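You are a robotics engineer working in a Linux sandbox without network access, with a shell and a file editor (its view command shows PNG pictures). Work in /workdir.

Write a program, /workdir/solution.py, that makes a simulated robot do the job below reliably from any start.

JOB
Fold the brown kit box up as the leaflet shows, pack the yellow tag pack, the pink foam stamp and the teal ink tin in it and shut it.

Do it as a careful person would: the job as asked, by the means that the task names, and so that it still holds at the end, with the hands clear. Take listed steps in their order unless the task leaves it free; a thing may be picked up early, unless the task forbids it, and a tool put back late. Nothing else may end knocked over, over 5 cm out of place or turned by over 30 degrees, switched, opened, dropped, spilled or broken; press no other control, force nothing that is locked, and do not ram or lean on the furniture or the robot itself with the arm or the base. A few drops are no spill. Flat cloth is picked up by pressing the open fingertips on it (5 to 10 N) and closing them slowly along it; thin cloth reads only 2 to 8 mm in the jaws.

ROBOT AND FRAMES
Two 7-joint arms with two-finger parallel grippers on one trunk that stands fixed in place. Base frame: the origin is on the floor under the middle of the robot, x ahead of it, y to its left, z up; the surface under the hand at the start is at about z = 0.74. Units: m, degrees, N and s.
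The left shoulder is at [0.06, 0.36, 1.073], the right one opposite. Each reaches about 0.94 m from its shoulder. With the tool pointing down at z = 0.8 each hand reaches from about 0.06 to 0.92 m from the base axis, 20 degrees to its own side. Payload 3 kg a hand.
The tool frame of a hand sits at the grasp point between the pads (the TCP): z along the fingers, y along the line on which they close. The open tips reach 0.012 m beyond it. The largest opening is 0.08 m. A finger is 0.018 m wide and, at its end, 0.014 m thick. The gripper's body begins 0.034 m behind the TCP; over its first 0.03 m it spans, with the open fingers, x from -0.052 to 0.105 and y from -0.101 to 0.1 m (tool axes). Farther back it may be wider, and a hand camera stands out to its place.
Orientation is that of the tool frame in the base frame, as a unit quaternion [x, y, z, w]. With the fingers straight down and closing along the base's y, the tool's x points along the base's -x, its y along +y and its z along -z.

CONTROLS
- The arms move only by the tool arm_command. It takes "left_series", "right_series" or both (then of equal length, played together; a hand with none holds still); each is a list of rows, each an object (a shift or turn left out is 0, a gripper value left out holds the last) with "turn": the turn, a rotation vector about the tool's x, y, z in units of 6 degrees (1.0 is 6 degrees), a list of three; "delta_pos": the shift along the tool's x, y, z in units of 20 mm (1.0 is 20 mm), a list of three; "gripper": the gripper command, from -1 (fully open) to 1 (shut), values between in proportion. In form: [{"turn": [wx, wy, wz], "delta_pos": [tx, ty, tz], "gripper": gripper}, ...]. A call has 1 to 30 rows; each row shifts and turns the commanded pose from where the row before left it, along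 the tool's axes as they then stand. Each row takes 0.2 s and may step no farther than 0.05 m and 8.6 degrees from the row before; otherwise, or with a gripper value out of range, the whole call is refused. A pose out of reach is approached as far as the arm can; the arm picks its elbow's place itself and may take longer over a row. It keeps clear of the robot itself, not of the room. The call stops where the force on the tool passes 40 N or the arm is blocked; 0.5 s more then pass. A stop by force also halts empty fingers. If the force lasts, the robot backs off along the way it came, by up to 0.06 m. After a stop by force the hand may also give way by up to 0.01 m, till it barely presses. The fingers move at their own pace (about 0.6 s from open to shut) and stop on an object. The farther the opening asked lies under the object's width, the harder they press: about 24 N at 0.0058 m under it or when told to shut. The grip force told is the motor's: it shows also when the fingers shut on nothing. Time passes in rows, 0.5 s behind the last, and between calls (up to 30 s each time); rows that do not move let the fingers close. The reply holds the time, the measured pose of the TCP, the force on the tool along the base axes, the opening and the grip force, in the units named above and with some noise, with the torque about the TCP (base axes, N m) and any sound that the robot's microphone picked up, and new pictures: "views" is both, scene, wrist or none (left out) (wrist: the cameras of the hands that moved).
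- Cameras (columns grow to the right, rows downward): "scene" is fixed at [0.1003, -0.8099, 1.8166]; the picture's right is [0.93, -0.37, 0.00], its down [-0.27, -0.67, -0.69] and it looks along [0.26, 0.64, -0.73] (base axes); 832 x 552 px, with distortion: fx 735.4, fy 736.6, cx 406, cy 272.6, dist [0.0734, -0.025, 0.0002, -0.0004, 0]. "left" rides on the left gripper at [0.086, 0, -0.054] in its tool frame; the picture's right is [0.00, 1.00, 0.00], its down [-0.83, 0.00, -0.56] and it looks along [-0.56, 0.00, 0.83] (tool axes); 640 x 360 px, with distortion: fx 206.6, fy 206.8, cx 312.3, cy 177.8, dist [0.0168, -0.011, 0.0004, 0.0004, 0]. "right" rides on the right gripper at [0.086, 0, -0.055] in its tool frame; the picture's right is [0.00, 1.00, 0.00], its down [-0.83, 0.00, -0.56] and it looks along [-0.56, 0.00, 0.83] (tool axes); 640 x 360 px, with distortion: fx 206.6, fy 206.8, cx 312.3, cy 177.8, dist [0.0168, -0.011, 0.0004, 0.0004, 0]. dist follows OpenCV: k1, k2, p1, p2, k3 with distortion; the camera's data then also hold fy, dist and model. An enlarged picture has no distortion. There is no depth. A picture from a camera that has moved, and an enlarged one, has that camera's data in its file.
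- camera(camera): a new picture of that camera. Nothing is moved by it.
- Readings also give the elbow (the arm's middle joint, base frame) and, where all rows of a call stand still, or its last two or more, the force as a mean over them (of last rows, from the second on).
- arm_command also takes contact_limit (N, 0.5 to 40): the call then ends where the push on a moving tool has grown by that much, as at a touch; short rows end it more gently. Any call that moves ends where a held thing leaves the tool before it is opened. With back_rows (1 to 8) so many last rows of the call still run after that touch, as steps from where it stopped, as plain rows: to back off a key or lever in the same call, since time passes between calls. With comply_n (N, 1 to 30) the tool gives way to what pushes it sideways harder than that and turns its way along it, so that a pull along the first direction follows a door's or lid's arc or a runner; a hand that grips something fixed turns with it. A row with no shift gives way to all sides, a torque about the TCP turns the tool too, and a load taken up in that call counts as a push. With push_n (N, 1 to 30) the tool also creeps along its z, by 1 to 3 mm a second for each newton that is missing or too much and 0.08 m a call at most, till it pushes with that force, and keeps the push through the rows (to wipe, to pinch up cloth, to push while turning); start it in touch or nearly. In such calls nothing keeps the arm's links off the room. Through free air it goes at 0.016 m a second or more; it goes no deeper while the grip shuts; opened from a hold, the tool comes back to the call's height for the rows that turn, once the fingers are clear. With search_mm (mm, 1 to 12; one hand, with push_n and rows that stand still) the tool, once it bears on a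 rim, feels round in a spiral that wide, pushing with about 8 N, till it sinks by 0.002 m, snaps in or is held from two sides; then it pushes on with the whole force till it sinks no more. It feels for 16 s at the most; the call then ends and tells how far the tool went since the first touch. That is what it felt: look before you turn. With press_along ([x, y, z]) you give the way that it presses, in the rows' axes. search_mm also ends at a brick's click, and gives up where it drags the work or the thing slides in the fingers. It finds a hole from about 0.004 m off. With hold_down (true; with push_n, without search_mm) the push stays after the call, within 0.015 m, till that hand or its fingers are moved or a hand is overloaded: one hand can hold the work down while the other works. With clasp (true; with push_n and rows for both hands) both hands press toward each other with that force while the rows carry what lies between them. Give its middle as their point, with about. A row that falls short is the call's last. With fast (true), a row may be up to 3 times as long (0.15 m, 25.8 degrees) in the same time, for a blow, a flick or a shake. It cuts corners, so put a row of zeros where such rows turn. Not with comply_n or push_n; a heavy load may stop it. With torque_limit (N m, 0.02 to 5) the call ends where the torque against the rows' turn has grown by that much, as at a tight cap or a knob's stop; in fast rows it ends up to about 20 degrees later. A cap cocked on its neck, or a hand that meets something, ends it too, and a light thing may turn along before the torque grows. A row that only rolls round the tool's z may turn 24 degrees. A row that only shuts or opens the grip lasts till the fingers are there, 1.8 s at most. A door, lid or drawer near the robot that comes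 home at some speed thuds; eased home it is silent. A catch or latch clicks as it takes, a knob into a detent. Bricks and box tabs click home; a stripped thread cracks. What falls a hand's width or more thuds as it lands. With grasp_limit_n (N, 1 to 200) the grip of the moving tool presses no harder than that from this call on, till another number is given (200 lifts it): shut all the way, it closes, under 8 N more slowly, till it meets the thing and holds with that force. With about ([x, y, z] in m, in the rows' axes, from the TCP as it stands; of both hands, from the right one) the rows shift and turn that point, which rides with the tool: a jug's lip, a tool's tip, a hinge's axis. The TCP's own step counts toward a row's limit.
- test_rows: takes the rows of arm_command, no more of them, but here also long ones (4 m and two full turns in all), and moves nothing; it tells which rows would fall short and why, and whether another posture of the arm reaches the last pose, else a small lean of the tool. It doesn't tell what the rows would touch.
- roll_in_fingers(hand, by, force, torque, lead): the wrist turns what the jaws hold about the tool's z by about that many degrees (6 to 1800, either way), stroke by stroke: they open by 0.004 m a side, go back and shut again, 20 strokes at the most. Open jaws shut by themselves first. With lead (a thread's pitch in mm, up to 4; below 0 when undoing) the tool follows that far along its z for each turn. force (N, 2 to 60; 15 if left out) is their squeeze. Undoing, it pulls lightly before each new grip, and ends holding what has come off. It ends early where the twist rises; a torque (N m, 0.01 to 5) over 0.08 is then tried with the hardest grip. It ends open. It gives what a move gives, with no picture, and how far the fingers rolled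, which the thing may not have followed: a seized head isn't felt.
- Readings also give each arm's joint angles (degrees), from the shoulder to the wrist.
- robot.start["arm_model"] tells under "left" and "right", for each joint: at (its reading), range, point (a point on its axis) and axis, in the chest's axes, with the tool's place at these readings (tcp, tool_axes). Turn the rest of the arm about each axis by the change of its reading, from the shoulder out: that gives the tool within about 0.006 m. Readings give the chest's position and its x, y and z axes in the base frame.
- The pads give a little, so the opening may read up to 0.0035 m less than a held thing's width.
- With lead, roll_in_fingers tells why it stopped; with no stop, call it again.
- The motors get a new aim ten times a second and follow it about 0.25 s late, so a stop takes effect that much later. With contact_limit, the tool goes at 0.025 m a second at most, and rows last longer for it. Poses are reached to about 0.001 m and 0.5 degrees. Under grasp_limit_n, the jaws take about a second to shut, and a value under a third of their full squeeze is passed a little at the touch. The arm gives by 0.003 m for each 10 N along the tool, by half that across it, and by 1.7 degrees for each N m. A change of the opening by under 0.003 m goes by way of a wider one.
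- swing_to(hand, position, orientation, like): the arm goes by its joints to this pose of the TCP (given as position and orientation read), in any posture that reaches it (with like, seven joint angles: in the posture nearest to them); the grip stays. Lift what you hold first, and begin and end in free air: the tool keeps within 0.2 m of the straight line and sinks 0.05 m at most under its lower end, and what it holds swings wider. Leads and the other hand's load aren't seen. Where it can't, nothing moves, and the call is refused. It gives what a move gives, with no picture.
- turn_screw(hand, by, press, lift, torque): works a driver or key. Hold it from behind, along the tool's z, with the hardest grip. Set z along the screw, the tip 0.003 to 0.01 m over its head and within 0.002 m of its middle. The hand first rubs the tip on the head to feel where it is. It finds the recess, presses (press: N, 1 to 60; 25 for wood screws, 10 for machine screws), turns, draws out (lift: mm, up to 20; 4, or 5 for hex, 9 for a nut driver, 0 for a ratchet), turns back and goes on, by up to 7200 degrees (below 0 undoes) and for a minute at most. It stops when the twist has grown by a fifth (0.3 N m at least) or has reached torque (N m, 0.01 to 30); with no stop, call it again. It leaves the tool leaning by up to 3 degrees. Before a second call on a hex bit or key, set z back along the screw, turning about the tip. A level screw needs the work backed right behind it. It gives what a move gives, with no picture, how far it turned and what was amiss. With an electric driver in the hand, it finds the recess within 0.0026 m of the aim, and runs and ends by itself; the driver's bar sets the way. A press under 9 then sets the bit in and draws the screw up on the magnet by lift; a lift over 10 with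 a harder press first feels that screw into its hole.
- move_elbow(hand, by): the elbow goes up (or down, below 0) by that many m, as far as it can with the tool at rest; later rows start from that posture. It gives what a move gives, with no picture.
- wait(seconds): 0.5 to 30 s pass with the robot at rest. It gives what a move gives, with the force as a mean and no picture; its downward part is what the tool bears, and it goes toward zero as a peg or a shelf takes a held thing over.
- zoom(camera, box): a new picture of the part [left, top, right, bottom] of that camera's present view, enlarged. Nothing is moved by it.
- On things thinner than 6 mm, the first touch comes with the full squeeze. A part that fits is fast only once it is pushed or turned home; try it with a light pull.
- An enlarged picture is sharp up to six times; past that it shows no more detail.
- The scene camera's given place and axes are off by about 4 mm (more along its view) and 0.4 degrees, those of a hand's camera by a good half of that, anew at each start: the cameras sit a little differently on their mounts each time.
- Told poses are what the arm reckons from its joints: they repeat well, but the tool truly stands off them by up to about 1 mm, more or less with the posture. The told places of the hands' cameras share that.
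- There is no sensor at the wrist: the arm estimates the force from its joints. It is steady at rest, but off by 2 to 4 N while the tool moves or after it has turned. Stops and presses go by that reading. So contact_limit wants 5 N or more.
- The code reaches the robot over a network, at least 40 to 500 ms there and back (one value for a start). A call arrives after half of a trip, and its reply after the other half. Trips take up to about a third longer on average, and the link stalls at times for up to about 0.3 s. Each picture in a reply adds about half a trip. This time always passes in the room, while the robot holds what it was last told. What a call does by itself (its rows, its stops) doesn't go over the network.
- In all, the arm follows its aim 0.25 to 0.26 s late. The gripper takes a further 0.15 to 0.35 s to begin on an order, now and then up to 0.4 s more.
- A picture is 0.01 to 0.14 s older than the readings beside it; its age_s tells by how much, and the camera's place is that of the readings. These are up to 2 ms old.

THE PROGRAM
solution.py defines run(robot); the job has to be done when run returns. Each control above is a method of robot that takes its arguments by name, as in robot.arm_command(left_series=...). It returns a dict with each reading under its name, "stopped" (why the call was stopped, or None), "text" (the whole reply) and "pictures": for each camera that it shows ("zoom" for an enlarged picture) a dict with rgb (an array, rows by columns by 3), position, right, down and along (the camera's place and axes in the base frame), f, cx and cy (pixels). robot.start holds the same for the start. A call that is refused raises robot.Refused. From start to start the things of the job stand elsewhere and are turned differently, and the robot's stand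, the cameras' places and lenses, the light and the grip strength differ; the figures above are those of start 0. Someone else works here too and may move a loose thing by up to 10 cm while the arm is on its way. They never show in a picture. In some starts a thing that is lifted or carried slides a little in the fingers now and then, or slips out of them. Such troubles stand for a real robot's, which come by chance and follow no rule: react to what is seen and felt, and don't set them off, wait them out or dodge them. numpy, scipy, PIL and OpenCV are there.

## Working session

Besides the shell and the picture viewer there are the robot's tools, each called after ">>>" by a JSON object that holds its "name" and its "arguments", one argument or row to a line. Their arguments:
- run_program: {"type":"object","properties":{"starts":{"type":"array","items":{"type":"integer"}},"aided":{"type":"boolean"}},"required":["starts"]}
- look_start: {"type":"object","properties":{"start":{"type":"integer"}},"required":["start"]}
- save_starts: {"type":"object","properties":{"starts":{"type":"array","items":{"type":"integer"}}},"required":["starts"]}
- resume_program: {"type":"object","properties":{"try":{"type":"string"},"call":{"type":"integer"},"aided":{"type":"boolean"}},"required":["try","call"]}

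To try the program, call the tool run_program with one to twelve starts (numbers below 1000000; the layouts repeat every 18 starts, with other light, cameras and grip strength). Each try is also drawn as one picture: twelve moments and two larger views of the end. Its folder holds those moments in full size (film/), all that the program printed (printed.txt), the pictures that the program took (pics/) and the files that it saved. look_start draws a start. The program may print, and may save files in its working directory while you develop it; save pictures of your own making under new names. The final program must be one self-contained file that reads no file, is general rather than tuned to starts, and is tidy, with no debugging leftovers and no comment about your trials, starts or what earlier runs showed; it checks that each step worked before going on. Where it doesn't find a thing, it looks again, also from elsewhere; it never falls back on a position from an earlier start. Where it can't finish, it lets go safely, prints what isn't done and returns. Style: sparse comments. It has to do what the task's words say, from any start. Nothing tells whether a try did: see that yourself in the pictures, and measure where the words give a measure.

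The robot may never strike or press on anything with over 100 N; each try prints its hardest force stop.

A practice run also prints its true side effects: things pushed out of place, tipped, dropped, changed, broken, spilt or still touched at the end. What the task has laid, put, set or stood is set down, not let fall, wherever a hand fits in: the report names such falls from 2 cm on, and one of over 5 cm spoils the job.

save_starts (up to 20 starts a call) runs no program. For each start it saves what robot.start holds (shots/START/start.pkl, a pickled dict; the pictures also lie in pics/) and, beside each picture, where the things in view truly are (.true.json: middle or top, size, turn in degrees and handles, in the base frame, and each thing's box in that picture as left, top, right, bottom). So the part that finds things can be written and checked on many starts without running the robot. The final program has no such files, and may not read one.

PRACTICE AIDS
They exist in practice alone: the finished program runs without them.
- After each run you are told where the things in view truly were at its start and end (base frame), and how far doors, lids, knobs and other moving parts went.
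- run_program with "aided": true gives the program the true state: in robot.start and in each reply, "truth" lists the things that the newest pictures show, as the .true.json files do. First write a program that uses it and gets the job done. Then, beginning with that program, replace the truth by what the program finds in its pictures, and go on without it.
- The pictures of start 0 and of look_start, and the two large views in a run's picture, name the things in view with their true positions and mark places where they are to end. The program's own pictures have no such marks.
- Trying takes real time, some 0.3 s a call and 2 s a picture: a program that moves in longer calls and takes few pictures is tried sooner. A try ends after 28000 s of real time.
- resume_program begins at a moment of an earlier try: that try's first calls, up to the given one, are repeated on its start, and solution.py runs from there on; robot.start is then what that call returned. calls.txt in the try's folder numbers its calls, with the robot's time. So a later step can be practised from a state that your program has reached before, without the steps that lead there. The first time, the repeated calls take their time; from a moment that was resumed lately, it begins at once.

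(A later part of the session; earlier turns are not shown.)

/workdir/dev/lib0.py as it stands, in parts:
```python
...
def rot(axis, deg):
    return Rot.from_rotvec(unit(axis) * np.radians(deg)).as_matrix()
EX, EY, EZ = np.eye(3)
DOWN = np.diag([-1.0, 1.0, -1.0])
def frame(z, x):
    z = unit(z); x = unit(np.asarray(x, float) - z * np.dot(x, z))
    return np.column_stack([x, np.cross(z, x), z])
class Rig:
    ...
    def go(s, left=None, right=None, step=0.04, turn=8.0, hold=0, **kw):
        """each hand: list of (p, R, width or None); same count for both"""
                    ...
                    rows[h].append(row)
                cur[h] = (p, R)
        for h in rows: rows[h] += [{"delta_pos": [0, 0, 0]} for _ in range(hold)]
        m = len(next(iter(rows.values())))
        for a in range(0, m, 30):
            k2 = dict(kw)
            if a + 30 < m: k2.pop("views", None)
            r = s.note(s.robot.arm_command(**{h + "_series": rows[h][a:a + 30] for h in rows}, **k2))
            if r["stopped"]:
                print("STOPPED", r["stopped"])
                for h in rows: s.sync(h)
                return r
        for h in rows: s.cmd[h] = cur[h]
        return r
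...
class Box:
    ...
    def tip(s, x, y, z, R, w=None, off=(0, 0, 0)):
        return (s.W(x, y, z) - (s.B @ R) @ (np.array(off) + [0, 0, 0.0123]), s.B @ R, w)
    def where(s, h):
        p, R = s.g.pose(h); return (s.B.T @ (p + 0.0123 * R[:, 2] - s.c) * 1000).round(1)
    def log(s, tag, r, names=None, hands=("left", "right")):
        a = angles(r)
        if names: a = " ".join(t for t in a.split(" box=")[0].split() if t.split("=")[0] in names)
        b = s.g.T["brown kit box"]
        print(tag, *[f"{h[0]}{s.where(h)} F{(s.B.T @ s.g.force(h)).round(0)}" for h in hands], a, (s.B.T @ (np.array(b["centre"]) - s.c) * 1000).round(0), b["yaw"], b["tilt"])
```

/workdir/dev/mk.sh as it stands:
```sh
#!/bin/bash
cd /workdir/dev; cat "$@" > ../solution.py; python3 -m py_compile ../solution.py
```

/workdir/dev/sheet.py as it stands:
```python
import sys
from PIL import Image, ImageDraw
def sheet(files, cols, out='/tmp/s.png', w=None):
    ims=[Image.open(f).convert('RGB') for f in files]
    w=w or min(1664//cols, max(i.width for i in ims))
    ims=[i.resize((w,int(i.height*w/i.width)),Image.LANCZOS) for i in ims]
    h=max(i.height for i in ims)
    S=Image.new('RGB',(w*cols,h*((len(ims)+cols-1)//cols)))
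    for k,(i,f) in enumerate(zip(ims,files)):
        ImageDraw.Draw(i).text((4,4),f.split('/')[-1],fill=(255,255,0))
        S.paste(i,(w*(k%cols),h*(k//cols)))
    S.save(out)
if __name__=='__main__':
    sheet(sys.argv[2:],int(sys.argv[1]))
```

>>> {"name": "run_program", "arguments": {
  "starts": [3],
  "aided": true
}}

```text
start 3: the program ran to its end; ended at 45 s after 31 calls; force stops 1, the hardest at 40 N; side effects: kit box is still touched; picture: runs/006_start3/film.png
truly, at the start (base frame, m): brown kit box middle [0.609, -0.034, 0.747], turned -177.0 degrees; yellow tag pack middle [0.66, 0.283, 0.755], turned 99.0 degrees; brown kit box inside top [0.609, -0.035, 0.749], turned -177.0 degrees; pink foam stamp middle [0.553, 0.217, 0.756], turned -99.0 degrees; teal ink tin middle [0.542, 0.294, 0.756], turned -83.0 degrees; brown kit box right side middle [0.491, -0.039, 0.747], turned to 0.0 degrees (shut 90.0, open 0.0); brown kit box right front ear middle [0.486, 0.068, 0.747], turned to -0.0 degrees (shut 90.0, open 0.0); brown kit box right back ear middle [0.496, -0.147, 0.747], turned to 0.0 degrees (shut 90.0, open 0.0); brown kit box inner wall middle [0.601, 0.134, 0.747], turned to -0.0 degrees (shut 90.0, open 0.0); brown kit box wall top middle [0.602, 0.104, 0.747], turned to -0.0 degrees (shut 90.0, open 0.0); brown kit box front wall middle [0.604, 0.074, 0.747], turned to -0.0 degrees (shut 90.0, open 0.0); brown kit box back wall middle [0.614, -0.142, 0.747], turned to -0.0 degrees (shut 90.0, open 0.0); brown kit box right lid wing middle [0.512, -0.253, 0.747], turned to 0.0 degrees (shut 90.0, open 0.0); brown kit box left front ear middle [0.722, 0.079, 0.747], turned to -0.0 degrees (shut 90.0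, open 0.0); brown kit box lid middle [0.619, -0.245, 0.747], turned to 0.0 degrees (shut 90.0, open 0.0); black work board middle [0.7, -0.051, 0.743], turned -87.0 degrees
truly, at the end (base frame, m): brown kit box middle [0.633, -0.034, 0.748], turned -172.0 degrees; brown kit box inside top [0.634, -0.036, 0.749], turned -172.0 degrees; pink foam stamp middle [0.553, 0.217, 0.756], turned -99.0 degrees; teal ink tin middle [0.542, 0.294, 0.756], turned -83.0 degrees; brown kit box front wall middle [0.619, 0.073, 0.748], turned to 0.1 degrees (shut 90.0, open 0.0); brown kit box right side middle [0.516, -0.05, 0.748], turned to 1.2 degrees (shut 90.0, open 0.0); brown kit box wall top middle [0.615, 0.103, 0.748], turned to -0.0 degrees (shut 90.0, open 0.0); brown kit box left front ear middle [0.736, 0.088, 0.748], turned to 0.2 degrees (shut 90.0, open 0.0); brown kit box right back ear middle [0.531, -0.157, 0.748], turned to 0.1 degrees (shut 90.0, open 0.0); black work board middle [0.7, -0.051, 0.743], turned -87.0 degrees; brown kit box left side middle [0.75, -0.019, 0.748], turned to 0.2 degrees (shut 90.0, open 0.0); brown kit box inner wall middle [0.611, 0.132, 0.748], turned to -0.0 degrees (shut 90.0, open 0.0); brown kit box right front ear middle [0.502, 0.057, 0.748], turned to 0.0 degrees (shut 90.0, open 0.0); brown kit box back wall middle [0.648, -0.142, 0.748], turned to -0.1 degrees (shut 90.0, open 0.0); brown kit box right lid wing middle [0.555, -0.261, 0.748], turned to 0.0 degrees (shut 90.0, open 0.0); brown kit box left back ear middle [0.765, -0.125, 0.748], turned to 0.1 degrees (shut 90.0, open 0.0)
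truly, parts that move: brown kit box right side turns from 90 (shut) to 0 (open) degrees: 0 at the start, 0 to 11.1 on the way, 1.2 at the end; brown kit box right front ear turns from 90 (shut) to 0 (open) degrees: -0 at the start, -0 to -0 on the way, 0 at the end; brown kit box right back ear turns from 90 (shut) to 0 (open) degrees: 0 at the start, 0 to 0.1 on the way, 0.1 at the end; brown kit box inner wall turns from 90 (shut) to 0 (open) degrees: -0 at the start, -0 to -0 on the way, -0 at the end; brown kit box wall top turns from 90 (shut) to 0 (open) degrees: -0 at the start, -0 to -0 on the way, -0 at the end; brown kit box front wall turns from 90 (shut) to 0 (open) degrees: -0 at the start, -0 to 0.2 on the way, 0.1 at the end; brown kit box back wall turns from 90 (shut) to 0 (open) degrees: -0 at the start, -0.3 to -0 on the way, -0.1 at the end; brown kit box right lid wing turns from 90 (shut) to 0 (open) degrees: 0 at the start, 0 to 0 on the way, 0 at the end
 Rs=2 [ 4. -0.  1.] -177.0 0
 z 0.007 l[52.4 60.4  6.5] F[-1.  1. 17.] r[-148.6  -40.6    5.6] F[-5. -4.  0.] Rs=5 [ 4. -0.  1.] -177.0 0
 z 0.014 l[52.7 60.   6.5] F[ 0.  0. 17.] r[-143.6  -40.3   15. ] F[ 1. -1.  1.] Rs=-0 [ 5. -1.  1.] -176.0 0
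 off l[52.7 60.   6.5] F[ 0. -0. 16.] r[-174.   -39.8   14.8] F[1. 1. 1.] Rs=-0 [ 5. -1.  1.] -176.0 0
lean 0 d 0.014 down l[48.8 60.5  6.5] F[ 0. -0. 16.] r[-158.5  -39.7    0.1] F[-1.  0.  2.] Rs=-0 [0. 0. 1.] -176.0 0
 push l[50.8 62.3  6.8] F[ 6.  2. 13.] r[-147.1  -41.1    0.1] F[-20.  -6.  12.] Rs=0 [5. 2. 1.] -175.0 0
 z 0.003 l[51.3 62.5  6.8] F[ 5.  3. 14.] r[-145.2  -42.2    0.9] F[-12.  -5.   1.] Rs=1 [6. 2. 1.] -174.0 0
 z 0.007 l[51.7 62.8  6.4] F[ 5.  3. 14.] r[-144.6  -42.3    4.8] F[-11.  -7.   1.] Rs=5 [7. 2. 1.] -174.0 0
 z 0.014 l[51.9 62.5  6.5] F[ 6.  2. 13.] r[-142.5  -42.2   11.7] F[-10.  -5.   1.] Rs=11 [8. 0. 2.] -174.0 0
 off l[51.5 62.4  6.4] F[ 5.  2. 13.] r[-174.3  -40.    14.5] F[ 0.  0. -0.] Rs=-0 [7. 1. 1.] -174.0 0
lean 4 d 0.01 down l[46.4 60.2  6.4] F[ 4.  2. 14.] r[-158.3  -39.8    0.6] F[-0. -1.  1.] Rs=-0 [0. 0. 1.] -174.0 0
 push l[46.8 60.6  6.5] F[ 6.  3. 13.] r[-150.8  -40.8    0.7] F[-17.  -6.   8.] Rs=-0 [ 1. -0.  1.] -173.0 0
 z 0.003 l[47.3 60.7  6.5] F[ 7.  2. 13.] r[-149.4  -42.2    0.8] F[-12.  -5.   2.] Rs=0 [ 3. -0.  1.] -173.0 0
 z 0.007 l[47.6 60.9  6.4] F[ 7.  3. 13.] r[-148.6  -41.7    4.5] F[-10.  -6.   1.] Rs=4 [ 3. -0.  1.] -172.0 0
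 z 0.014 l[47.7 60.8  6.5] F[ 8.  2. 13.] r[-147.1  -41.5   11.6] F[-11.  -4.  -1.] Rs=11 [ 4. -0.  1.] -172.0 0
 off l[46.5 60.6  6.6] F[ 5.  3. 15.] r[-174.6  -39.6   13.6] F[ 0. -1.  1.] Rs=0 [ 3. -0.  1.] -172.0 0
STOPPED stopped in row 3 (right hand): the force on the tool passed its limit at 40 N (the readings are from after the stop); the commanded pose is now the measured one
lean -6 d 0.01 down l[45.1 59.3  6.7] F[-1. -1.  1.] r[-158.7  -39.2    1.1] F[1. 2. 1.] Rs=0 [-1. -1.  1.] -172.0 0
 push l[45.2 59.3  6.9] F[-1.  0.  1.] r[-145.9  -40.4    1. ] F[-4.  1.  3.] Rs=-0 [ 8. -1.  2.] -172.0 0
 z 0.003 l[45.4 59.1  7. ] F[ 0. -0.  1.] r[-144.7  -41.3    2.9] F[-2. -0. -1.] Rs=1 [ 9. -2.  2.] -172.0 0
 z 0.007 l[45.2 59.4  6.8] F[-0.  1.  1.] r[-144.   -40.6    7.9] F[ 0. -0.  0.] Rs=1 [ 9. -1.  2.] -172.0 0
 z 0.014 l[45.2 59.3  6.8] F[-0.  0.  1.] r[-142.4  -40.7   14.7] F[ 1. -1.  1.] Rs=1 [ 9. -1.  2.] -172.0 0
 off l[45.2 59.3  6.9] F[-1. -0.  1.] r[-173.9  -40.8   14.7] F[ 0. -1.  0.] Rs=1 [ 9. -1.  2.] -172.0 0
```

```bash
cd /workdir/dev && cat > e5.py <<'EOF'
def run(robot):
    g = Rig(robot); b = Box(g); tip = b.tip
    RL = frame(-EZ, EX)
    g.go(left=tip(0.0, 0.2, 0.2, frame(-EZ, EY), 0.0), right=tip(-0.165, -0.0, 0.15, DOWN, 0.0))
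    g.go(left=tip(0.055, 0.0, 0.10, RL, 0.0))
    r = g.go(left=tip(0.055, 0.0, 0.008, RL), right=tip(-0.16, 0, 0.006, DOWN), views="both")
    r = g.go(left=tip(0.055, 0.0, -0.007, RL), right=tip(-0.158, 0, -0.0007, DOWN), step=0.002, hold=1); b.log("hold", r, ["Rs"])
    off = (-0.009, 0, 0); d = 0.007
    r = g.go(right=tip(-0.145 + d, 0, -0.0005, DOWN, off=off), step=0.002); b.log("push", r, ["Rs"])
    for th in (5, 10, 20, 30, 40, 50, 60):
        t = np.radians(th); L = 0.0535 - d * (1 if th < 45 else 0.6)
        r = g.go(right=tip(-0.0914 - L * np.cos(t), 0, 0.0535 * np.sin(t) - 0.0005 - (0.004 if th > 45 else 0), DOWN, off=off), step=0.003); b.log(f"th {th}", r, ["Rs"])
    r = g.go(right=tip(-0.118, 0, 0.025, DOWN, off=off), step=0.003); b.log(f"down", r, ["Rs"])
    for x in (-0.105, -0.093):
        r = g.go(right=tip(x, 0, 0.025, DOWN, off=off), step=0.003); b.log(f"x {x}", r, ["Rs", "Rfe"])
    r = g.go(right=tip(-0.15, 0, 0.025, DOWN, off=off), step=0.01); b.log(f"off", r, ["Rs"])
    b.log("wait", robot.wait(seconds=5), ["Rs"])
    for x in (-0.08, -0.065, -0.055):
        g.go(right=tip(-0.15, 0, 0.015, DOWN, off=off), step=0.01)
        g.go(right=[tip(-0.11, 0, 0.025, DOWN, off=off), tip(-0.093, 0, 0.03, DOWN, off=off)], step=0.005)
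        r = g.go(right=tip(x, 0, 0.03, DOWN, off=off), step=0.003, views="scene"); b.log(f"x {x}", r, ["Rs", "Rfe"])
        r = g.go(right=tip(-0.15, 0, 0.03, DOWN, off=off), step=0.01); b.log(f"off", r, ["Rs"])
        b.log("wait", robot.wait(seconds=5), ["Rs"])
    b.log("wait", robot.wait(seconds=30), ["Rs"])
EOF
./mk.sh lib0.py e5.py
```

```text
(no output)
```

>>> {"name": "run_program", "arguments": {
  "starts": [3],
  "aided": true
}}

```text
start 3: the program ran to its end; ended at 110 s after 33 calls; force stops 2, the hardest at 40 N; side effects: kit box is still touched; picture: runs/007_start3/film.png
truly, at the start (base frame, m): brown kit box middle [0.609, -0.034, 0.747], turned -177.0 degrees; yellow tag pack middle [0.66, 0.283, 0.755], turned 99.0 degrees; brown kit box inside top [0.609, -0.035, 0.749], turned -177.0 degrees; pink foam stamp middle [0.553, 0.217, 0.756], turned -99.0 degrees; teal ink tin middle [0.542, 0.294, 0.756], turned -83.0 degrees; brown kit box right side middle [0.491, -0.039, 0.747], turned to 0.0 degrees (shut 90.0, open 0.0); brown kit box right front ear middle [0.486, 0.068, 0.747], turned to -0.0 degrees (shut 90.0, open 0.0); brown kit box right back ear middle [0.496, -0.147, 0.747], turned to 0.0 degrees (shut 90.0, open 0.0); brown kit box inner wall middle [0.601, 0.134, 0.747], turned to -0.0 degrees (shut 90.0, open 0.0); brown kit box wall top middle [0.602, 0.104, 0.747], turned to -0.0 degrees (shut 90.0, open 0.0); brown kit box front wall middle [0.604, 0.074, 0.747], turned to -0.0 degrees (shut 90.0, open 0.0); brown kit box back wall middle [0.614, -0.142, 0.747], turned to -0.0 degrees (shut 90.0, open 0.0); brown kit box right lid wing middle [0.512, -0.253, 0.747], turned to 0.0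 degrees (shut 90.0, open 0.0); brown kit box left front ear middle [0.722, 0.079, 0.747], turned to -0.0 degrees (shut 90.0, open 0.0); brown kit box lid middle [0.619, -0.245, 0.747], turned to 0.0 degrees (shut 90.0, open 0.0); black work board middle [0.7, -0.051, 0.743], turned -87.0 degrees
truly, at the end (base frame, m): brown kit box middle [0.611, -0.034, 0.747], turned -177.0 degrees; brown kit box inside top [0.611, -0.036, 0.749], turned -177.0 degrees; pink foam stamp middle [0.553, 0.217, 0.756], turned -99.0 degrees; teal ink tin middle [0.542, 0.294, 0.756], turned -83.0 degrees; black work board middle [0.7, -0.051, 0.743], turned -87.0 degrees; brown kit box left side middle [0.729, -0.029, 0.748], turned to 0.0 degrees (shut 90.0, open 0.0); brown kit box back wall middle [0.616, -0.143, 0.747], turned to 0.0 degrees (shut 90.0, open 0.0); brown kit box front wall middle [0.606, 0.074, 0.747], turned to -0.0 degrees (shut 90.0, open 0.0); brown kit box left back ear middle [0.734, -0.136, 0.748], turned to 0.0 degrees (shut 90.0, open 0.0); brown kit box left front ear middle [0.724, 0.079, 0.748], turned to -0.0 degrees (shut 90.0, open 0.0); brown kit box right side middle [0.493, -0.04, 0.747], turned to 0.0 degrees (shut 90.0, open 0.0); brown kit box wall top middle [0.605, 0.104, 0.747], turned to -0.0 degrees (shut 90.0, open 0.0); brown kit box right back ear middle [0.499, -0.147, 0.748], turned to 0.1 degrees (shut 90.0, open 0.0); brown kit box right front ear middle [0.488, 0.067, 0.748], turned to 0.0 degrees (shut 90.0, open 0.0); brown kit box inner wall middle [0.603, 0.133, 0.747], turned to 0.0 degrees (shut 90.0, open 0.0); leaflet middle [0.872, -0.043, 0.879], turned -87.0 degrees
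truly, parts that move: brown kit box right side turns from 90 (shut) to 0 (open) degrees: 0 at the start, 0 to 0 on the way, 0 at the end; brown kit box right front ear turns from 90 (shut) to 0 (open) degrees: -0 at the start, -0 to -0 on the way, 0 at the end; brown kit box right back ear turns from 90 (shut) to 0 (open) degrees: 0 at the start, 0 to 0.1 on the way, 0.1 at the end; brown kit box inner wall turns from 90 (shut) to 0 (open) degrees: -0 at the start, -0 to -0 on the way, 0 at the end; brown kit box wall top turns from 90 (shut) to 0 (open) degrees: -0 at the start, -0 to -0 on the way, -0 at the end; brown kit box front wall turns from 90 (shut) to 0 (open) degrees: -0 at the start, -0 to -0 on the way, -0 at the end; brown kit box back wall turns from 90 (shut) to 0 (open) degrees: -0 at the start, -0 to -0 on the way, 0 at the end; brown kit box right lid wing turns from 90 (shut) to 0 (open) degrees: 0 at the start, 0 to 0 on the way, 0 at the end
1.] -177.0 0
th 20 l[55.4 -1.2  3. ] F[-7.  2. 20.] r[-157.4   -0.1    2.1] F[ 2. -1.  1.] Rs=0 [ 1. -0.  1.] -177.0 0
th 30 l[55.5 -1.3  3. ] F[-6.  1. 20.] r[-157.4   -0.1    2.1] F[ 2. -1.  1.] Rs=0 [ 1. -0.  1.] -177.0 0
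th 40 l[55.5 -1.3  3. ] F[-6.  1. 20.] r[-157.4   -0.     2.1] F[ 2. -0.  1.] Rs=0 [ 1. -0.  1.] -177.0 0
th 50 l[55.4 -1.3  2.9] F[-6.  1. 20.] r[-157.3   -0.     2.1] F[ 2. -0.  1.] Rs=0 [ 1. -0.  1.] -177.0 0
th 60 l[55.4 -1.3  2.9] F[-6.  1. 20.] r[-157.4   -0.1    2.1] F[ 2. -0.  1.] Rs=0 [ 1. -0.  1.] -177.0 0
down l[55.6 -1.4  2.9] F[-4.  0. 19.] r[-157.8    0.2    0.1] F[-6. -8. 38.] Rs=0 [ 1. -0.  1.] -177.0 0
STOPPED stopped in row 2 (right hand): the force on the tool passed its limit at 40 N (the readings are from after the stop); the commanded pose is now the measured one
x -0.105 l[56.4 -1.4  3.3] F[-0. -2.  3.] r[-156.5   -0.     0. ] F[-5. -3. 19.] Rs=0 Rfe=-0 [ 1. -0.  1.] -177.0 0
x -0.093 l[56.3 -1.5  3.3] F[-2. -2.  2.] r[-155.6   -0.3   -0.1] F[0. 0. 2.] Rs=0 Rfe=-0 [ 1. -0.  1.] -177.0 0
off l[56.4 -1.4  3.3] F[-1. -2.  2.] r[-213.3    0.3    0.3] F[ 2. -1.  1.] Rs=0 [ 1. -0.  1.] -177.0 0
wait l[56.4 -1.4  3.3] F[-1. -2.  2.] r[-213.3    0.3    0.3] F[ 2. -1.  1.] Rs=0 [ 1. -0.  1.] -177.0 0
STOPPED stopped in row 1 (right hand): the force on the tool passed its limit at 40 N (the readings are from after the stop); the commanded pose is now the measured one
x -0.08 l[56.3 -1.5  3.3] F[-2. -2.  1.] r[-157.3   -0.6   12.8] F[ 0. -1.  1.] Rs=0 Rfe=0 [ 2. -0.  1.] -177.0 0
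off l[56.3 -1.5  3.3] F[-2. -2.  1.] r[-227.4   -0.2   12.5] F[ 1. -1.  1.] Rs=0 [ 2. -0.  1.] -177.0 0
wait l[56.3 -1.5  3.3] F[-2. -2.  1.] r[-227.4   -0.2   12.5] F[ 1. -1.  1.] Rs=0 [ 2. -0.  1.] -177.0 0
x -0.065 l[56.3 -1.5  3.3] F[-2. -2.  1.] r[-157.5   -0.9   12.6] F[ 0. -0.  2.] Rs=0 Rfe=0 [ 2. -0.  1.] -177.0 0
off l[56.3 -1.5  3.3] F[-1. -2.  1.] r[-241.4   -0.4   13. ] F[ 0. -1.  0.] Rs=0 [ 2. -0.  1.] -177.0 0
wait l[56.3 -1.5  3.3] F[-1. -2.  1.] r[-241.4   -0.4   13. ] F[ 0. -1.  0.] Rs=0 [ 2. -0.  1.] -177.0 0
x -0.055 l[56.3 -1.5  3.3] F[-1. -1.  1.] r[-157.    -0.3   13. ] F[ 1. -1.  1.] Rs=0 Rfe=0 [ 2. -0.  1.] -177.0 0
off l[56.2 -1.5  3.3] F[-1. -1.  1.] r[-251.7   -0.5   13.2] F[ 1. -1.  0.] Rs=0 [ 2. -0.  1.] -177.0 0
wait l[56.2 -1.5  3.3] F[-1. -1.  1.] r[-251.7   -0.5   13.2] F[ 1. -1.  0.] Rs=0 [ 2. -0.  1.] -177.0 0
wait l[56.2 -1.5  3.3] F[-1. -1.  1.] r[-251.7   -0.5   13.2] F[ 1. -1.  0.] Rs=0 [ 2. -0.  1.] -177.0 0
```

```bash
cd /workdir; head -5 runs/007_start3/printed.txt; ls runs/007_start3/film; python3 dev/sheet.py 2 runs/007_start3/film/01* runs/007_start3/film/03*
```

```text
hold l[55. -1.  3.] F[-8.  3. 19.] r[-158.3    0.6    0.1] F[ 2. -1.  0.] Rs=0 [ 1. -0.  1.] -177.0 0
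push l[55.2 -1.   3. ] F[-8.  2. 19.] r[-158.     0.2    0.3] F[ 2. -1.  1.] Rs=0 [ 1. -0.  1.] -177.0 0
th 5 l[55.3 -1.1  3. ] F[-7.  1. 20.] r[-157.4    0.1    2.1] F[ 2. -1.  1.] Rs=0 [ 1. -0.  1.] -177.0 0
th 10 l[55.3 -1.1  3. ] F[-7.  2. 20.] r[-157.4    0.1    2.2] F[ 2. -1.  1.] Rs=0 [ 1. -0.  1.] -177.0 0
th 20 l[55.4 -1.2  3. ] F[-7.  2. 20.] r[-157.4   -0.1    2.1] F[ 2. -1.  1.] Rs=0 [ 1. -0.  1.] -177.0 0
00_0s.png
01_6s.png
02_12s.png
03_18s.png
04_27s.png
05_34s.png
06_48s.png
07_56s.png
08_64s.png
09_71s.png
10_110s.png
11_110s.png
```

View /tmp/s.png

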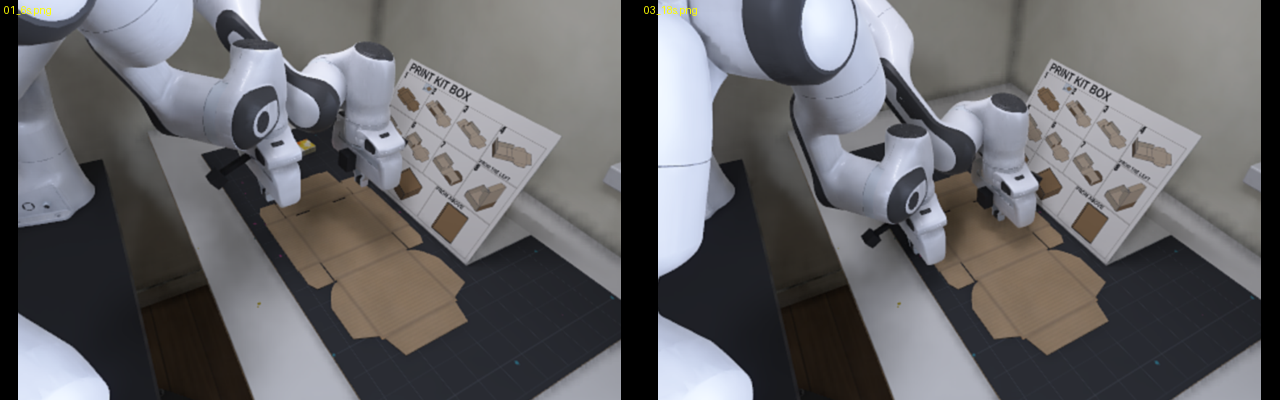

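```bash
cd /workdir/dev && cat >> lib0.py <<'EOF'
def one_row(cur, tg):
    return {"delta_pos": (cur[1].T @ (tg[0] - cur[0]) / 0.02).tolist(), "turn": (np.degrees(Rot.from_matrix(cur[1].T @ tg[1]).as_rotvec()) / 6).tolist()}
def probe(g, left, right):
    out = {}
    for h, w in (("left", left), ("right", right)):
        if w is None: continue
        cur = g.cmd[h]; rows = []
        for e in w: rows.append(one_row(cur, e)); cur = e[:2]
        out[h + "_series"] = rows
    return g.robot.test_rows(**out)
EOF
cat > e6.py <<'EOF'
def run(robot):
    g = Rig(robot); b = Box(g); tip = b.tip
    FL, FR = frame(-EZ, EY), frame(-EZ, -EY)
    g.go(left=tip(0.0, 0.25, 0.15, FL, 0.0), right=tip(-0.0, -0.25, 0.15, FR, 0.0))
    first = True
    for tl, tr in ((0, 0), (20, 0), (20, 20), (40, 0), (40, 20), (30, 30)):
        RL = rot(EX, -tl) @ FL; RR = rot(EX, tr) @ FR
        ys = np.arange(0.12, -0.01, -0.005)
        r = probe(g, [tip(0, y, 0.01, RL) for y in ys], [tip(0, -y, 0.01, RR) for y in ys])
        if first: print({k: v for k, v in r.items() if k not in ("truth", "text")}); first = False
        print(tl, tr, r["text"][:420])
EOF
./mk.sh lib0.py e6.py
```

```text
(no output)
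```

>>> {"name": "run_program", "arguments": {
  "starts": [3]
}}

```text
start 3: the program crashed; ended at 0 s after 0 calls; force stops 0; side effects: none; picture: runs/008_start3/film.png
truly, at the start (base frame, m): brown kit box middle [0.609, -0.034, 0.747], turned -177.0 degrees; yellow tag pack middle [0.66, 0.283, 0.755], turned 99.0 degrees; brown kit box inside top [0.609, -0.035, 0.749], turned -177.0 degrees; pink foam stamp middle [0.553, 0.217, 0.756], turned -99.0 degrees; teal ink tin middle [0.542, 0.294, 0.756], turned -83.0 degrees; brown kit box right side middle [0.491, -0.039, 0.747], turned to 0.0 degrees (shut 90.0, open 0.0); brown kit box right front ear middle [0.486, 0.068, 0.747], turned to -0.0 degrees (shut 90.0, open 0.0); brown kit box right back ear middle [0.496, -0.147, 0.747], turned to 0.0 degrees (shut 90.0, open 0.0); brown kit box inner wall middle [0.601, 0.134, 0.747], turned to -0.0 degrees (shut 90.0, open 0.0); brown kit box wall top middle [0.602, 0.104, 0.747], turned to -0.0 degrees (shut 90.0, open 0.0); brown kit box front wall middle [0.604, 0.074, 0.747], turned to -0.0 degrees (shut 90.0, open 0.0); brown kit box back wall middle [0.614, -0.142, 0.747], turned to -0.0 degrees (shut 90.0, open 0.0); brown kit box right lid wing middle [0.512, -0.253, 0.747], turned to 0.0 degrees (shut 90.0, open 0.0); brown kit box left front ear middle [0.722, 0.079, 0.747], turned to -0.0 degrees (shut 90.0, open 0.0); brown kit box lid middle [0.619, -0.245, 0.747], turned to 0.0 degrees (shut 90.0, open 0.0); black work board middle [0.7, -0.051, 0.743], turned -87.0 degrees
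truly, at the end (base frame, m): brown kit box middle [0.609, -0.034, 0.747], turned -177.0 degrees; yellow tag pack middle [0.66, 0.283, 0.755], turned 99.0 degrees; brown kit box inside top [0.609, -0.035, 0.749], turned -177.0 degrees; pink foam stamp middle [0.553, 0.217, 0.756], turned -99.0 degrees; teal ink tin middle [0.542, 0.294, 0.756], turned -83.0 degrees; brown kit box right side middle [0.491, -0.039, 0.747], turned to 0.0 degrees (shut 90.0, open 0.0); brown kit box right front ear middle [0.486, 0.068, 0.747], turned to -0.0 degrees (shut 90.0, open 0.0); brown kit box right back ear middle [0.496, -0.147, 0.747], turned to 0.0 degrees (shut 90.0, open 0.0); brown kit box inner wall middle [0.601, 0.134, 0.747], turned to -0.0 degrees (shut 90.0, open 0.0); brown kit box wall top middle [0.602, 0.104, 0.747], turned to -0.0 degrees (shut 90.0, open 0.0); brown kit box front wall middle [0.604, 0.074, 0.747], turned to -0.0 degrees (shut 90.0, open 0.0); brown kit box back wall middle [0.614, -0.142, 0.747], turned to -0.0 degrees (shut 90.0, open 0.0); brown kit box right lid wing middle [0.512, -0.253, 0.747], turned to 0.0 degrees (shut 90.0, open 0.0); brown kit box left front ear middle [0.722, 0.079, 0.747], turned to -0.0 degrees (shut 90.0, open 0.0); brown kit box lid middle [0.619, -0.245, 0.747], turned to 0.0 degrees (shut 90.0, open 0.0); black work board middle [0.7, -0.051, 0.743], turned -87.0 degrees
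truly, parts that move: brown kit box right side turns from 90 (shut) to 0 (open) degrees: 0 at the start, 0 to 0 on the way, 0 at the end; brown kit box right front ear turns from 90 (shut) to 0 (open) degrees: -0 at the start, -0 to -0 on the way, -0 at the end; brown kit box right back ear turns from 90 (shut) to 0 (open) degrees: 0 at the start, 0 to 0 on the way, 0 at the end; brown kit box inner wall turns from 90 (shut) to 0 (open) degrees: -0 at the start, -0 to -0 on the way, -0 at the end; brown kit box wall top turns from 90 (shut) to 0 (open) degrees: -0 at the start, -0 to -0 on the way, -0 at the end; brown kit box front wall turns from 90 (shut) to 0 (open) degrees: -0 at the start, -0 to -0 on the way, -0 at the end; brown kit box back wall turns from 90 (shut) to 0 (open) degrees: -0 at the start, -0 to -0 on the way, -0 at the end; brown kit box right lid wing turns from 90 (shut) to 0 (open) degrees: 0 at the start, 0 to 0 on the way, 0 at the end
Traceback (most recent call last):
  File "solution.py", line 101, in run
    g = Rig(robot); b = Box(g); tip = b.tip
                        ~~~^^^
  File "solution.py", line 77, in __init__
    def __init__(s, g): s.g = g; s.update()
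                                 ~~~~~~~~^^
  File "solution.py", line 79, in update
    b = s.g.T["brown kit box"]; s.c = np.array([b["centre"][0], b["centre"][1], 0.746]); s.B = rot(EZ, b["yaw"] - 180)
        ~~~~~^^^^^^^^^^^^^^^^^
KeyError: 'brown kit box'
```

>>> {"name": "run_program", "arguments": {
  "starts": [3],
  "aided": true
}}

```text
start 3: the program ran to its end; ended at 3 s after 7 calls; force stops 0; side effects: none; picture: runs/009_start3/film.png
truly, at the start (base frame, m): brown kit box middle [0.609, -0.034, 0.747], turned -177.0 degrees; yellow tag pack middle [0.66, 0.283, 0.755], turned 99.0 degrees; brown kit box inside top [0.609, -0.035, 0.749], turned -177.0 degrees; pink foam stamp middle [0.553, 0.217, 0.756], turned -99.0 degrees; teal ink tin middle [0.542, 0.294, 0.756], turned -83.0 degrees; brown kit box right side middle [0.491, -0.039, 0.747], turned to 0.0 degrees (shut 90.0, open 0.0); brown kit box right front ear middle [0.486, 0.068, 0.747], turned to -0.0 degrees (shut 90.0, open 0.0); brown kit box right back ear middle [0.496, -0.147, 0.747], turned to 0.0 degrees (shut 90.0, open 0.0); brown kit box inner wall middle [0.601, 0.134, 0.747], turned to -0.0 degrees (shut 90.0, open 0.0); brown kit box wall top middle [0.602, 0.104, 0.747], turned to -0.0 degrees (shut 90.0, open 0.0); brown kit box front wall middle [0.604, 0.074, 0.747], turned to -0.0 degrees (shut 90.0, open 0.0); brown kit box back wall middle [0.614, -0.142, 0.747], turned to -0.0 degrees (shut 90.0, open 0.0); brown kit box right lid wing middle [0.512, -0.253, 0.747], turned to 0.0 degrees (shut 90.0, open 0.0); brown kit box left front ear middle [0.722, 0.079, 0.747], turned to -0.0 degrees (shut 90.0, open 0.0); brown kit box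 lid middle [0.619, -0.245, 0.747], turned to 0.0 degrees (shut 90.0, open 0.0); black work board middle [0.7, -0.051, 0.743], turned -87.0 degrees
truly, at the end (base frame, m): brown kit box middle [0.609, -0.034, 0.747], turned -177.0 degrees; yellow tag pack middle [0.66, 0.283, 0.755], turned 99.0 degrees; brown kit box inside top [0.609, -0.035, 0.749], turned -177.0 degrees; pink foam stamp middle [0.553, 0.217, 0.756], turned -99.0 degrees; teal ink tin middle [0.542, 0.294, 0.756], turned -83.0 degrees; brown kit box lid middle [0.619, -0.245, 0.747], turned to 0.0 degrees (shut 90.0, open 0.0); brown kit box lid flap middle [0.624, -0.343, 0.747], turned to 0.0 degrees (shut 90.0, open 0.0); brown kit box inner wall middle [0.601, 0.134, 0.747], turned to -0.0 degrees (shut 90.0, open 0.0); brown kit box wall top middle [0.602, 0.104, 0.747], turned to -0.0 degrees (shut 90.0, open 0.0); brown kit box left lid wing middle [0.727, -0.243, 0.747], turned to 0.0 degrees (shut 90.0, open 0.0); brown kit box right lid wing middle [0.512, -0.253, 0.747], turned to 0.0 degrees (shut 90.0, open 0.0); brown kit box front wall middle [0.604, 0.074, 0.747], turned to -0.0 degrees (shut 90.0, open 0.0); brown kit box back wall middle [0.614, -0.142, 0.747], turned to -0.0 degrees (shut 90.0, open 0.0); brown kit box right front ear middle [0.486, 0.068, 0.747], turned to -0.0 degrees (shut 90.0, open 0.0); brown kit box left back ear middle [0.732, -0.135, 0.747], turned to 0.0 degrees (shut 90.0, open 0.0); brown kit box right back ear middle [0.496, -0.147, 0.747], turned to 0.0 degrees (shut 90.0, open 0.0)
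truly, parts that move: brown kit box right side turns from 90 (shut) to 0 (open) degrees: 0 at the start, 0 to 0 on the way, 0 at the end; brown kit box right front ear turns from 90 (shut) to 0 (open) degrees: -0 at the start, -0 to -0 on the way, -0 at the end; brown kit box right back ear turns from 90 (shut) to 0 (open) degrees: 0 at the start, 0 to 0 on the way, 0 at the end; brown kit box inner wall turns from 90 (shut) to 0 (open) degrees: -0 at the start, -0 to -0 on the way, -0 at the end; brown kit box wall top turns from 90 (shut) to 0 (open) degrees: -0 at the start, -0 to -0 on the way, -0 at the end; brown kit box front wall turns from 90 (shut) to 0 (open) degrees: -0 at the start, -0 to -0 on the way, -0 at the end; brown kit box back wall turns from 90 (shut) to 0 (open) degrees: -0 at the start, -0 to -0 on the way, -0 at the end; brown kit box right lid wing turns from 90 (shut) to 0 (open) degrees: 0 at the start, 0 to 0 on the way, 0 at the end
{'stopped': None, 'every row is in reach': '', 'pictures': {}}
0 0 every row is in reach
20 0 every row is in reach
20 20 every row is in reach
40 0 every row is in reach
40 20 every row is in reach
30 30 every row is in reach
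```

```bash
cd /workdir/dev && cat > e6.py <<'EOF'
def run(robot):
    g = Rig(robot); b = Box(g); tip = b.tip
    FL, FR = frame(-EZ, EY), frame(-EZ, -EY)
    g.go(left=tip(0.0, 0.25, 0.15, FL, 0.0), right=tip(-0.0, -0.3, 0.1, FR, 0.0))
    first = True
    for tl in (0, 20, 40, 55):
        g.go(left=tip(0, 0, 0.03, rot(EX, -tl) @ FL)); print("left tilt", tl, b.where("left"), g.r["left_joint angles"])
        for name, RR, x in (("X0", FR, 0), ("X20", rot(EX, 20) @ FR, 0), ("X40", rot(EX, 40) @ FR, 0), ("Y", DOWN, 0), ("Y", DOWN, -0.1), ("Y", DOWN, -0.15), ("Y", DOWN, 0.08), ("X0", FR, -0.12)):
            ys = 0.25 - 0.01 * np.arange(30)
            r = probe(g, None, [tip(x, -y, 0.03, RR) for y in ys])
            if first: print(r["text"]); first = False
            import re
            m = re.search(r"\d+", r["text"])
            print("   ", name, x, None if not m else round(ys[int(m.group()) - 1], 3), r["text"][:0 if first else 0])
EOF
./mk.sh lib0.py e6.py
```

```text
(no output)
```

>>> {"name": "run_program", "arguments": {
  "starts": [3],
  "aided": true
}}

```text
start 3: the program ran to its end; ended at 10 s after 37 calls; force stops 1, the hardest at 40 N; side effects: kit box front is still touched; picture: runs/010_start3/film.png
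truly, at the start (base frame, m): brown kit box middle [0.609, -0.034, 0.747], turned -177.0 degrees; yellow tag pack middle [0.66, 0.283, 0.755], turned 99.0 degrees; brown kit box inside top [0.609, -0.035, 0.749], turned -177.0 degrees; pink foam stamp middle [0.553, 0.217, 0.756], turned -99.0 degrees; teal ink tin middle [0.542, 0.294, 0.756], turned -83.0 degrees; brown kit box right side middle [0.491, -0.039, 0.747], turned to 0.0 degrees (shut 90.0, open 0.0); brown kit box right front ear middle [0.486, 0.068, 0.747], turned to -0.0 degrees (shut 90.0, open 0.0); brown kit box right back ear middle [0.496, -0.147, 0.747], turned to 0.0 degrees (shut 90.0, open 0.0); brown kit box inner wall middle [0.601, 0.134, 0.747], turned to -0.0 degrees (shut 90.0, open 0.0); brown kit box wall top middle [0.602, 0.104, 0.747], turned to -0.0 degrees (shut 90.0, open 0.0); brown kit box front wall middle [0.604, 0.074, 0.747], turned to -0.0 degrees (shut 90.0, open 0.0); brown kit box back wall middle [0.614, -0.142, 0.747], turned to -0.0 degrees (shut 90.0, open 0.0); brown kit box right lid wing middle [0.512, -0.253, 0.747], turned to 0.0 degrees (shut 90.0, open 0.0); brown kit box left front ear middle [0.722, 0.079, 0.747], turned to -0.0 degrees (shut 90.0, open 0.0); brown kit box lid middle [0.619, -0.245, 0.747], turned to 0.0 degrees (shut 90.0, open 0.0); black work board middle [0.7, -0.051, 0.743], turned -87.0 degrees
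truly, at the end (base frame, m): brown kit box middle [0.61, -0.033, 0.747], turned -177.0 degrees; yellow tag pack middle [0.66, 0.283, 0.755], turned 99.0 degrees; brown kit box inside top [0.61, -0.035, 0.749], turned -177.0 degrees; pink foam stamp middle [0.553, 0.217, 0.756], turned -99.0 degrees; teal ink tin middle [0.542, 0.294, 0.756], turned -83.0 degrees; black work board middle [0.7, -0.051, 0.743], turned -87.0 degrees; brown kit box front wall middle [0.604, 0.075, 0.747], turned to -0.0 degrees (shut 90.0, open 0.0); brown kit box lid flap middle [0.625, -0.343, 0.747], turned to 0.0 degrees (shut 90.0, open 0.0); brown kit box right side middle [0.492, -0.039, 0.748], turned to 0.0 degrees (shut 90.0, open 0.0); brown kit box left side middle [0.728, -0.028, 0.748], turned to 0.0 degrees (shut 90.0, open 0.0); brown kit box back wall middle [0.615, -0.142, 0.747], turned to -0.0 degrees (shut 90.0, open 0.0); brown kit box wall top middle [0.603, 0.105, 0.748], turned to 0.5 degrees (shut 90.0, open 0.0); brown kit box lid middle [0.62, -0.244, 0.747], turned to 0.0 degrees (shut 90.0, open 0.0); brown kit box right front ear middle [0.487, 0.068, 0.748], turned to 0.1 degrees (shut 90.0, open 0.0); brown kit box left front ear middle [0.722, 0.08, 0.748], turned to 0.1 degrees (shut 90.0, open 0.0); brown kit box inner wall middle [0.602, 0.134, 0.748], turned to -0.0 degrees (shut 90.0, open 0.0)
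truly, parts that move: brown kit box right side turns from 90 (shut) to 0 (open) degrees: 0 at the start, 0 to 0 on the way, 0 at the end; brown kit box right front ear turns from 90 (shut) to 0 (open) degrees: -0 at the start, -0 to 0.1 on the way, 0.1 at the end; brown kit box right back ear turns from 90 (shut) to 0 (open) degrees: 0 at the start, 0 to 0 on the way, 0 at the end; brown kit box inner wall turns from 90 (shut) to 0 (open) degrees: -0 at the start, -0 to -0 on the way, -0 at the end; brown kit box wall top turns from 90 (shut) to 0 (open) degrees: -0 at the start, -0 to 0.5 on the way, 0.5 at the end; brown kit box front wall turns from 90 (shut) to 0 (open) degrees: -0 at the start, -0 to -0 on the way, -0 at the end; brown kit box back wall turns from 90 (shut) to 0 (open) degrees: -0 at the start, -0 to -0 on the way, -0 at the end; brown kit box right lid wing turns from 90 (shut) to 0 (open) degrees: 0 at the start, 0 to 0 on the way, 0 at the end
left tilt 0 [ 0.3 -0.2 31.1] [25.9, 45.2, 10.9, 95.8, -12.3, 40.1, -43.9]
right hand would fall short: row 17, 18, 19, 20, 21, 22, 23, 24, 25, 26, 27, 28, 29, 30 (row 17: the arm would meet the other arm; short by 0.01 m and 0.0 degrees; no clear posture reaches the last pose from here)
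    X0 0 0.09 
    X20 0 0.03 
    X40 0 -0.03 
    Y 0 0.09 
    Y -0.1 0.09 
    Y -0.15 0.08 
    Y 0.08 0.07 
    X0 -0.12 0.08 
left tilt 20 [-0.5 -0.4 31. ] [9.0, 45.7, 25.6, 106.2, -1.8, 20.9, -59.6]
    X0 0 0.03 
    X20 0 -0.03 
    X40 0 None 
    Y 0 0.03 
    Y -0.1 0.04 
    Y -0.15 0.03 
    Y 0.08 -0.01 
    X0 -0.12 0.04 
left tilt 40 [-0.5 -0.3 31.4] [-13.2, 57.9, 46.5, 111.2, 2.8, 8.9, -78.1]
    X0 0 -0.03 
    X20 0 None 
    X40 0 None 
    Y 0 -0.01 
    Y -0.1 0.0 
    Y -0.15 -0.01 
    Y 0.08 -0.04 
    X0 -0.12 0.0 
STOPPED stopped in row 2 (left hand): the force on the tool passed its limit at 40 N (the readings are from after the stop); the commanded pose is now the measured one
left tilt 55 [ 0.6  1.9 34.3] [-22.2, 66.8, 54.4, 112.6, 1.6, 6.3, -85.2]
    X0 0 None 
    X20 0 None 
    X40 0 None 
    Y 0 -0.02 
    Y -0.1 -0.03 
    Y -0.15 None 
    Y 0.08 None 
    X0 -0.12 -0.03
```

```bash
cd /workdir/dev && python3 - <<'EOF'
s=open('lib0.py').read()
s=s.replace('''            if r["stopped"]:
''','''            extra = [l for l in r["text"].split("\\n") if not l.startswith(("time", "left_", "right_", "chest", "left joints", "right joints"))]
            if extra and not r["stopped"]: print("TEXT", extra)
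            if "short" in r["text"] and not r["stopped"]: raise RuntimeError("short")
            if r["stopped"]:
''')
open('lib0.py','w').write(s)
s=open('e5.py').read()
s=s.replace('RL = frame(-EZ, EX)','RL = rot(EX, -27) @ frame(-EZ, EY)')
s=s.replace('g.go(left=tip(0.055, 0.0, 0.10, RL, 0.0))','g.go(left=tip(0.065, 0.03, 0.10, RL, 0.0))')
s=s.replace('tip(0.055, 0.0, 0.008, RL)','tip(0.065, 0.02, 0.012, RL)').replace('tip(0.055, 0.0, -0.007, RL)','tip(0.065, 0.02, -0.004, RL)')
s=s.replace('tip(-0.165, -0.0,','tip(-0.165, -0.02,')
import re
s=re.sub(r'(right=\[?tip\([^,]*(?:\([^)]*\))?), 0, ',r'\1, -0.02, ',s)
s=s.replace('tip(-0.093, 0, 0.03','tip(-0.093, -0.02, 0.03')
open('e5.py','w').write(s)
EOF
cat e5.py | grep -c "\-0.02,"; grep -n ", 0, " e5.py; ./mk.sh lib0.py e5.py
```

```text
12
8:    off = (-0.009, 0, 0); d = 0.007
```

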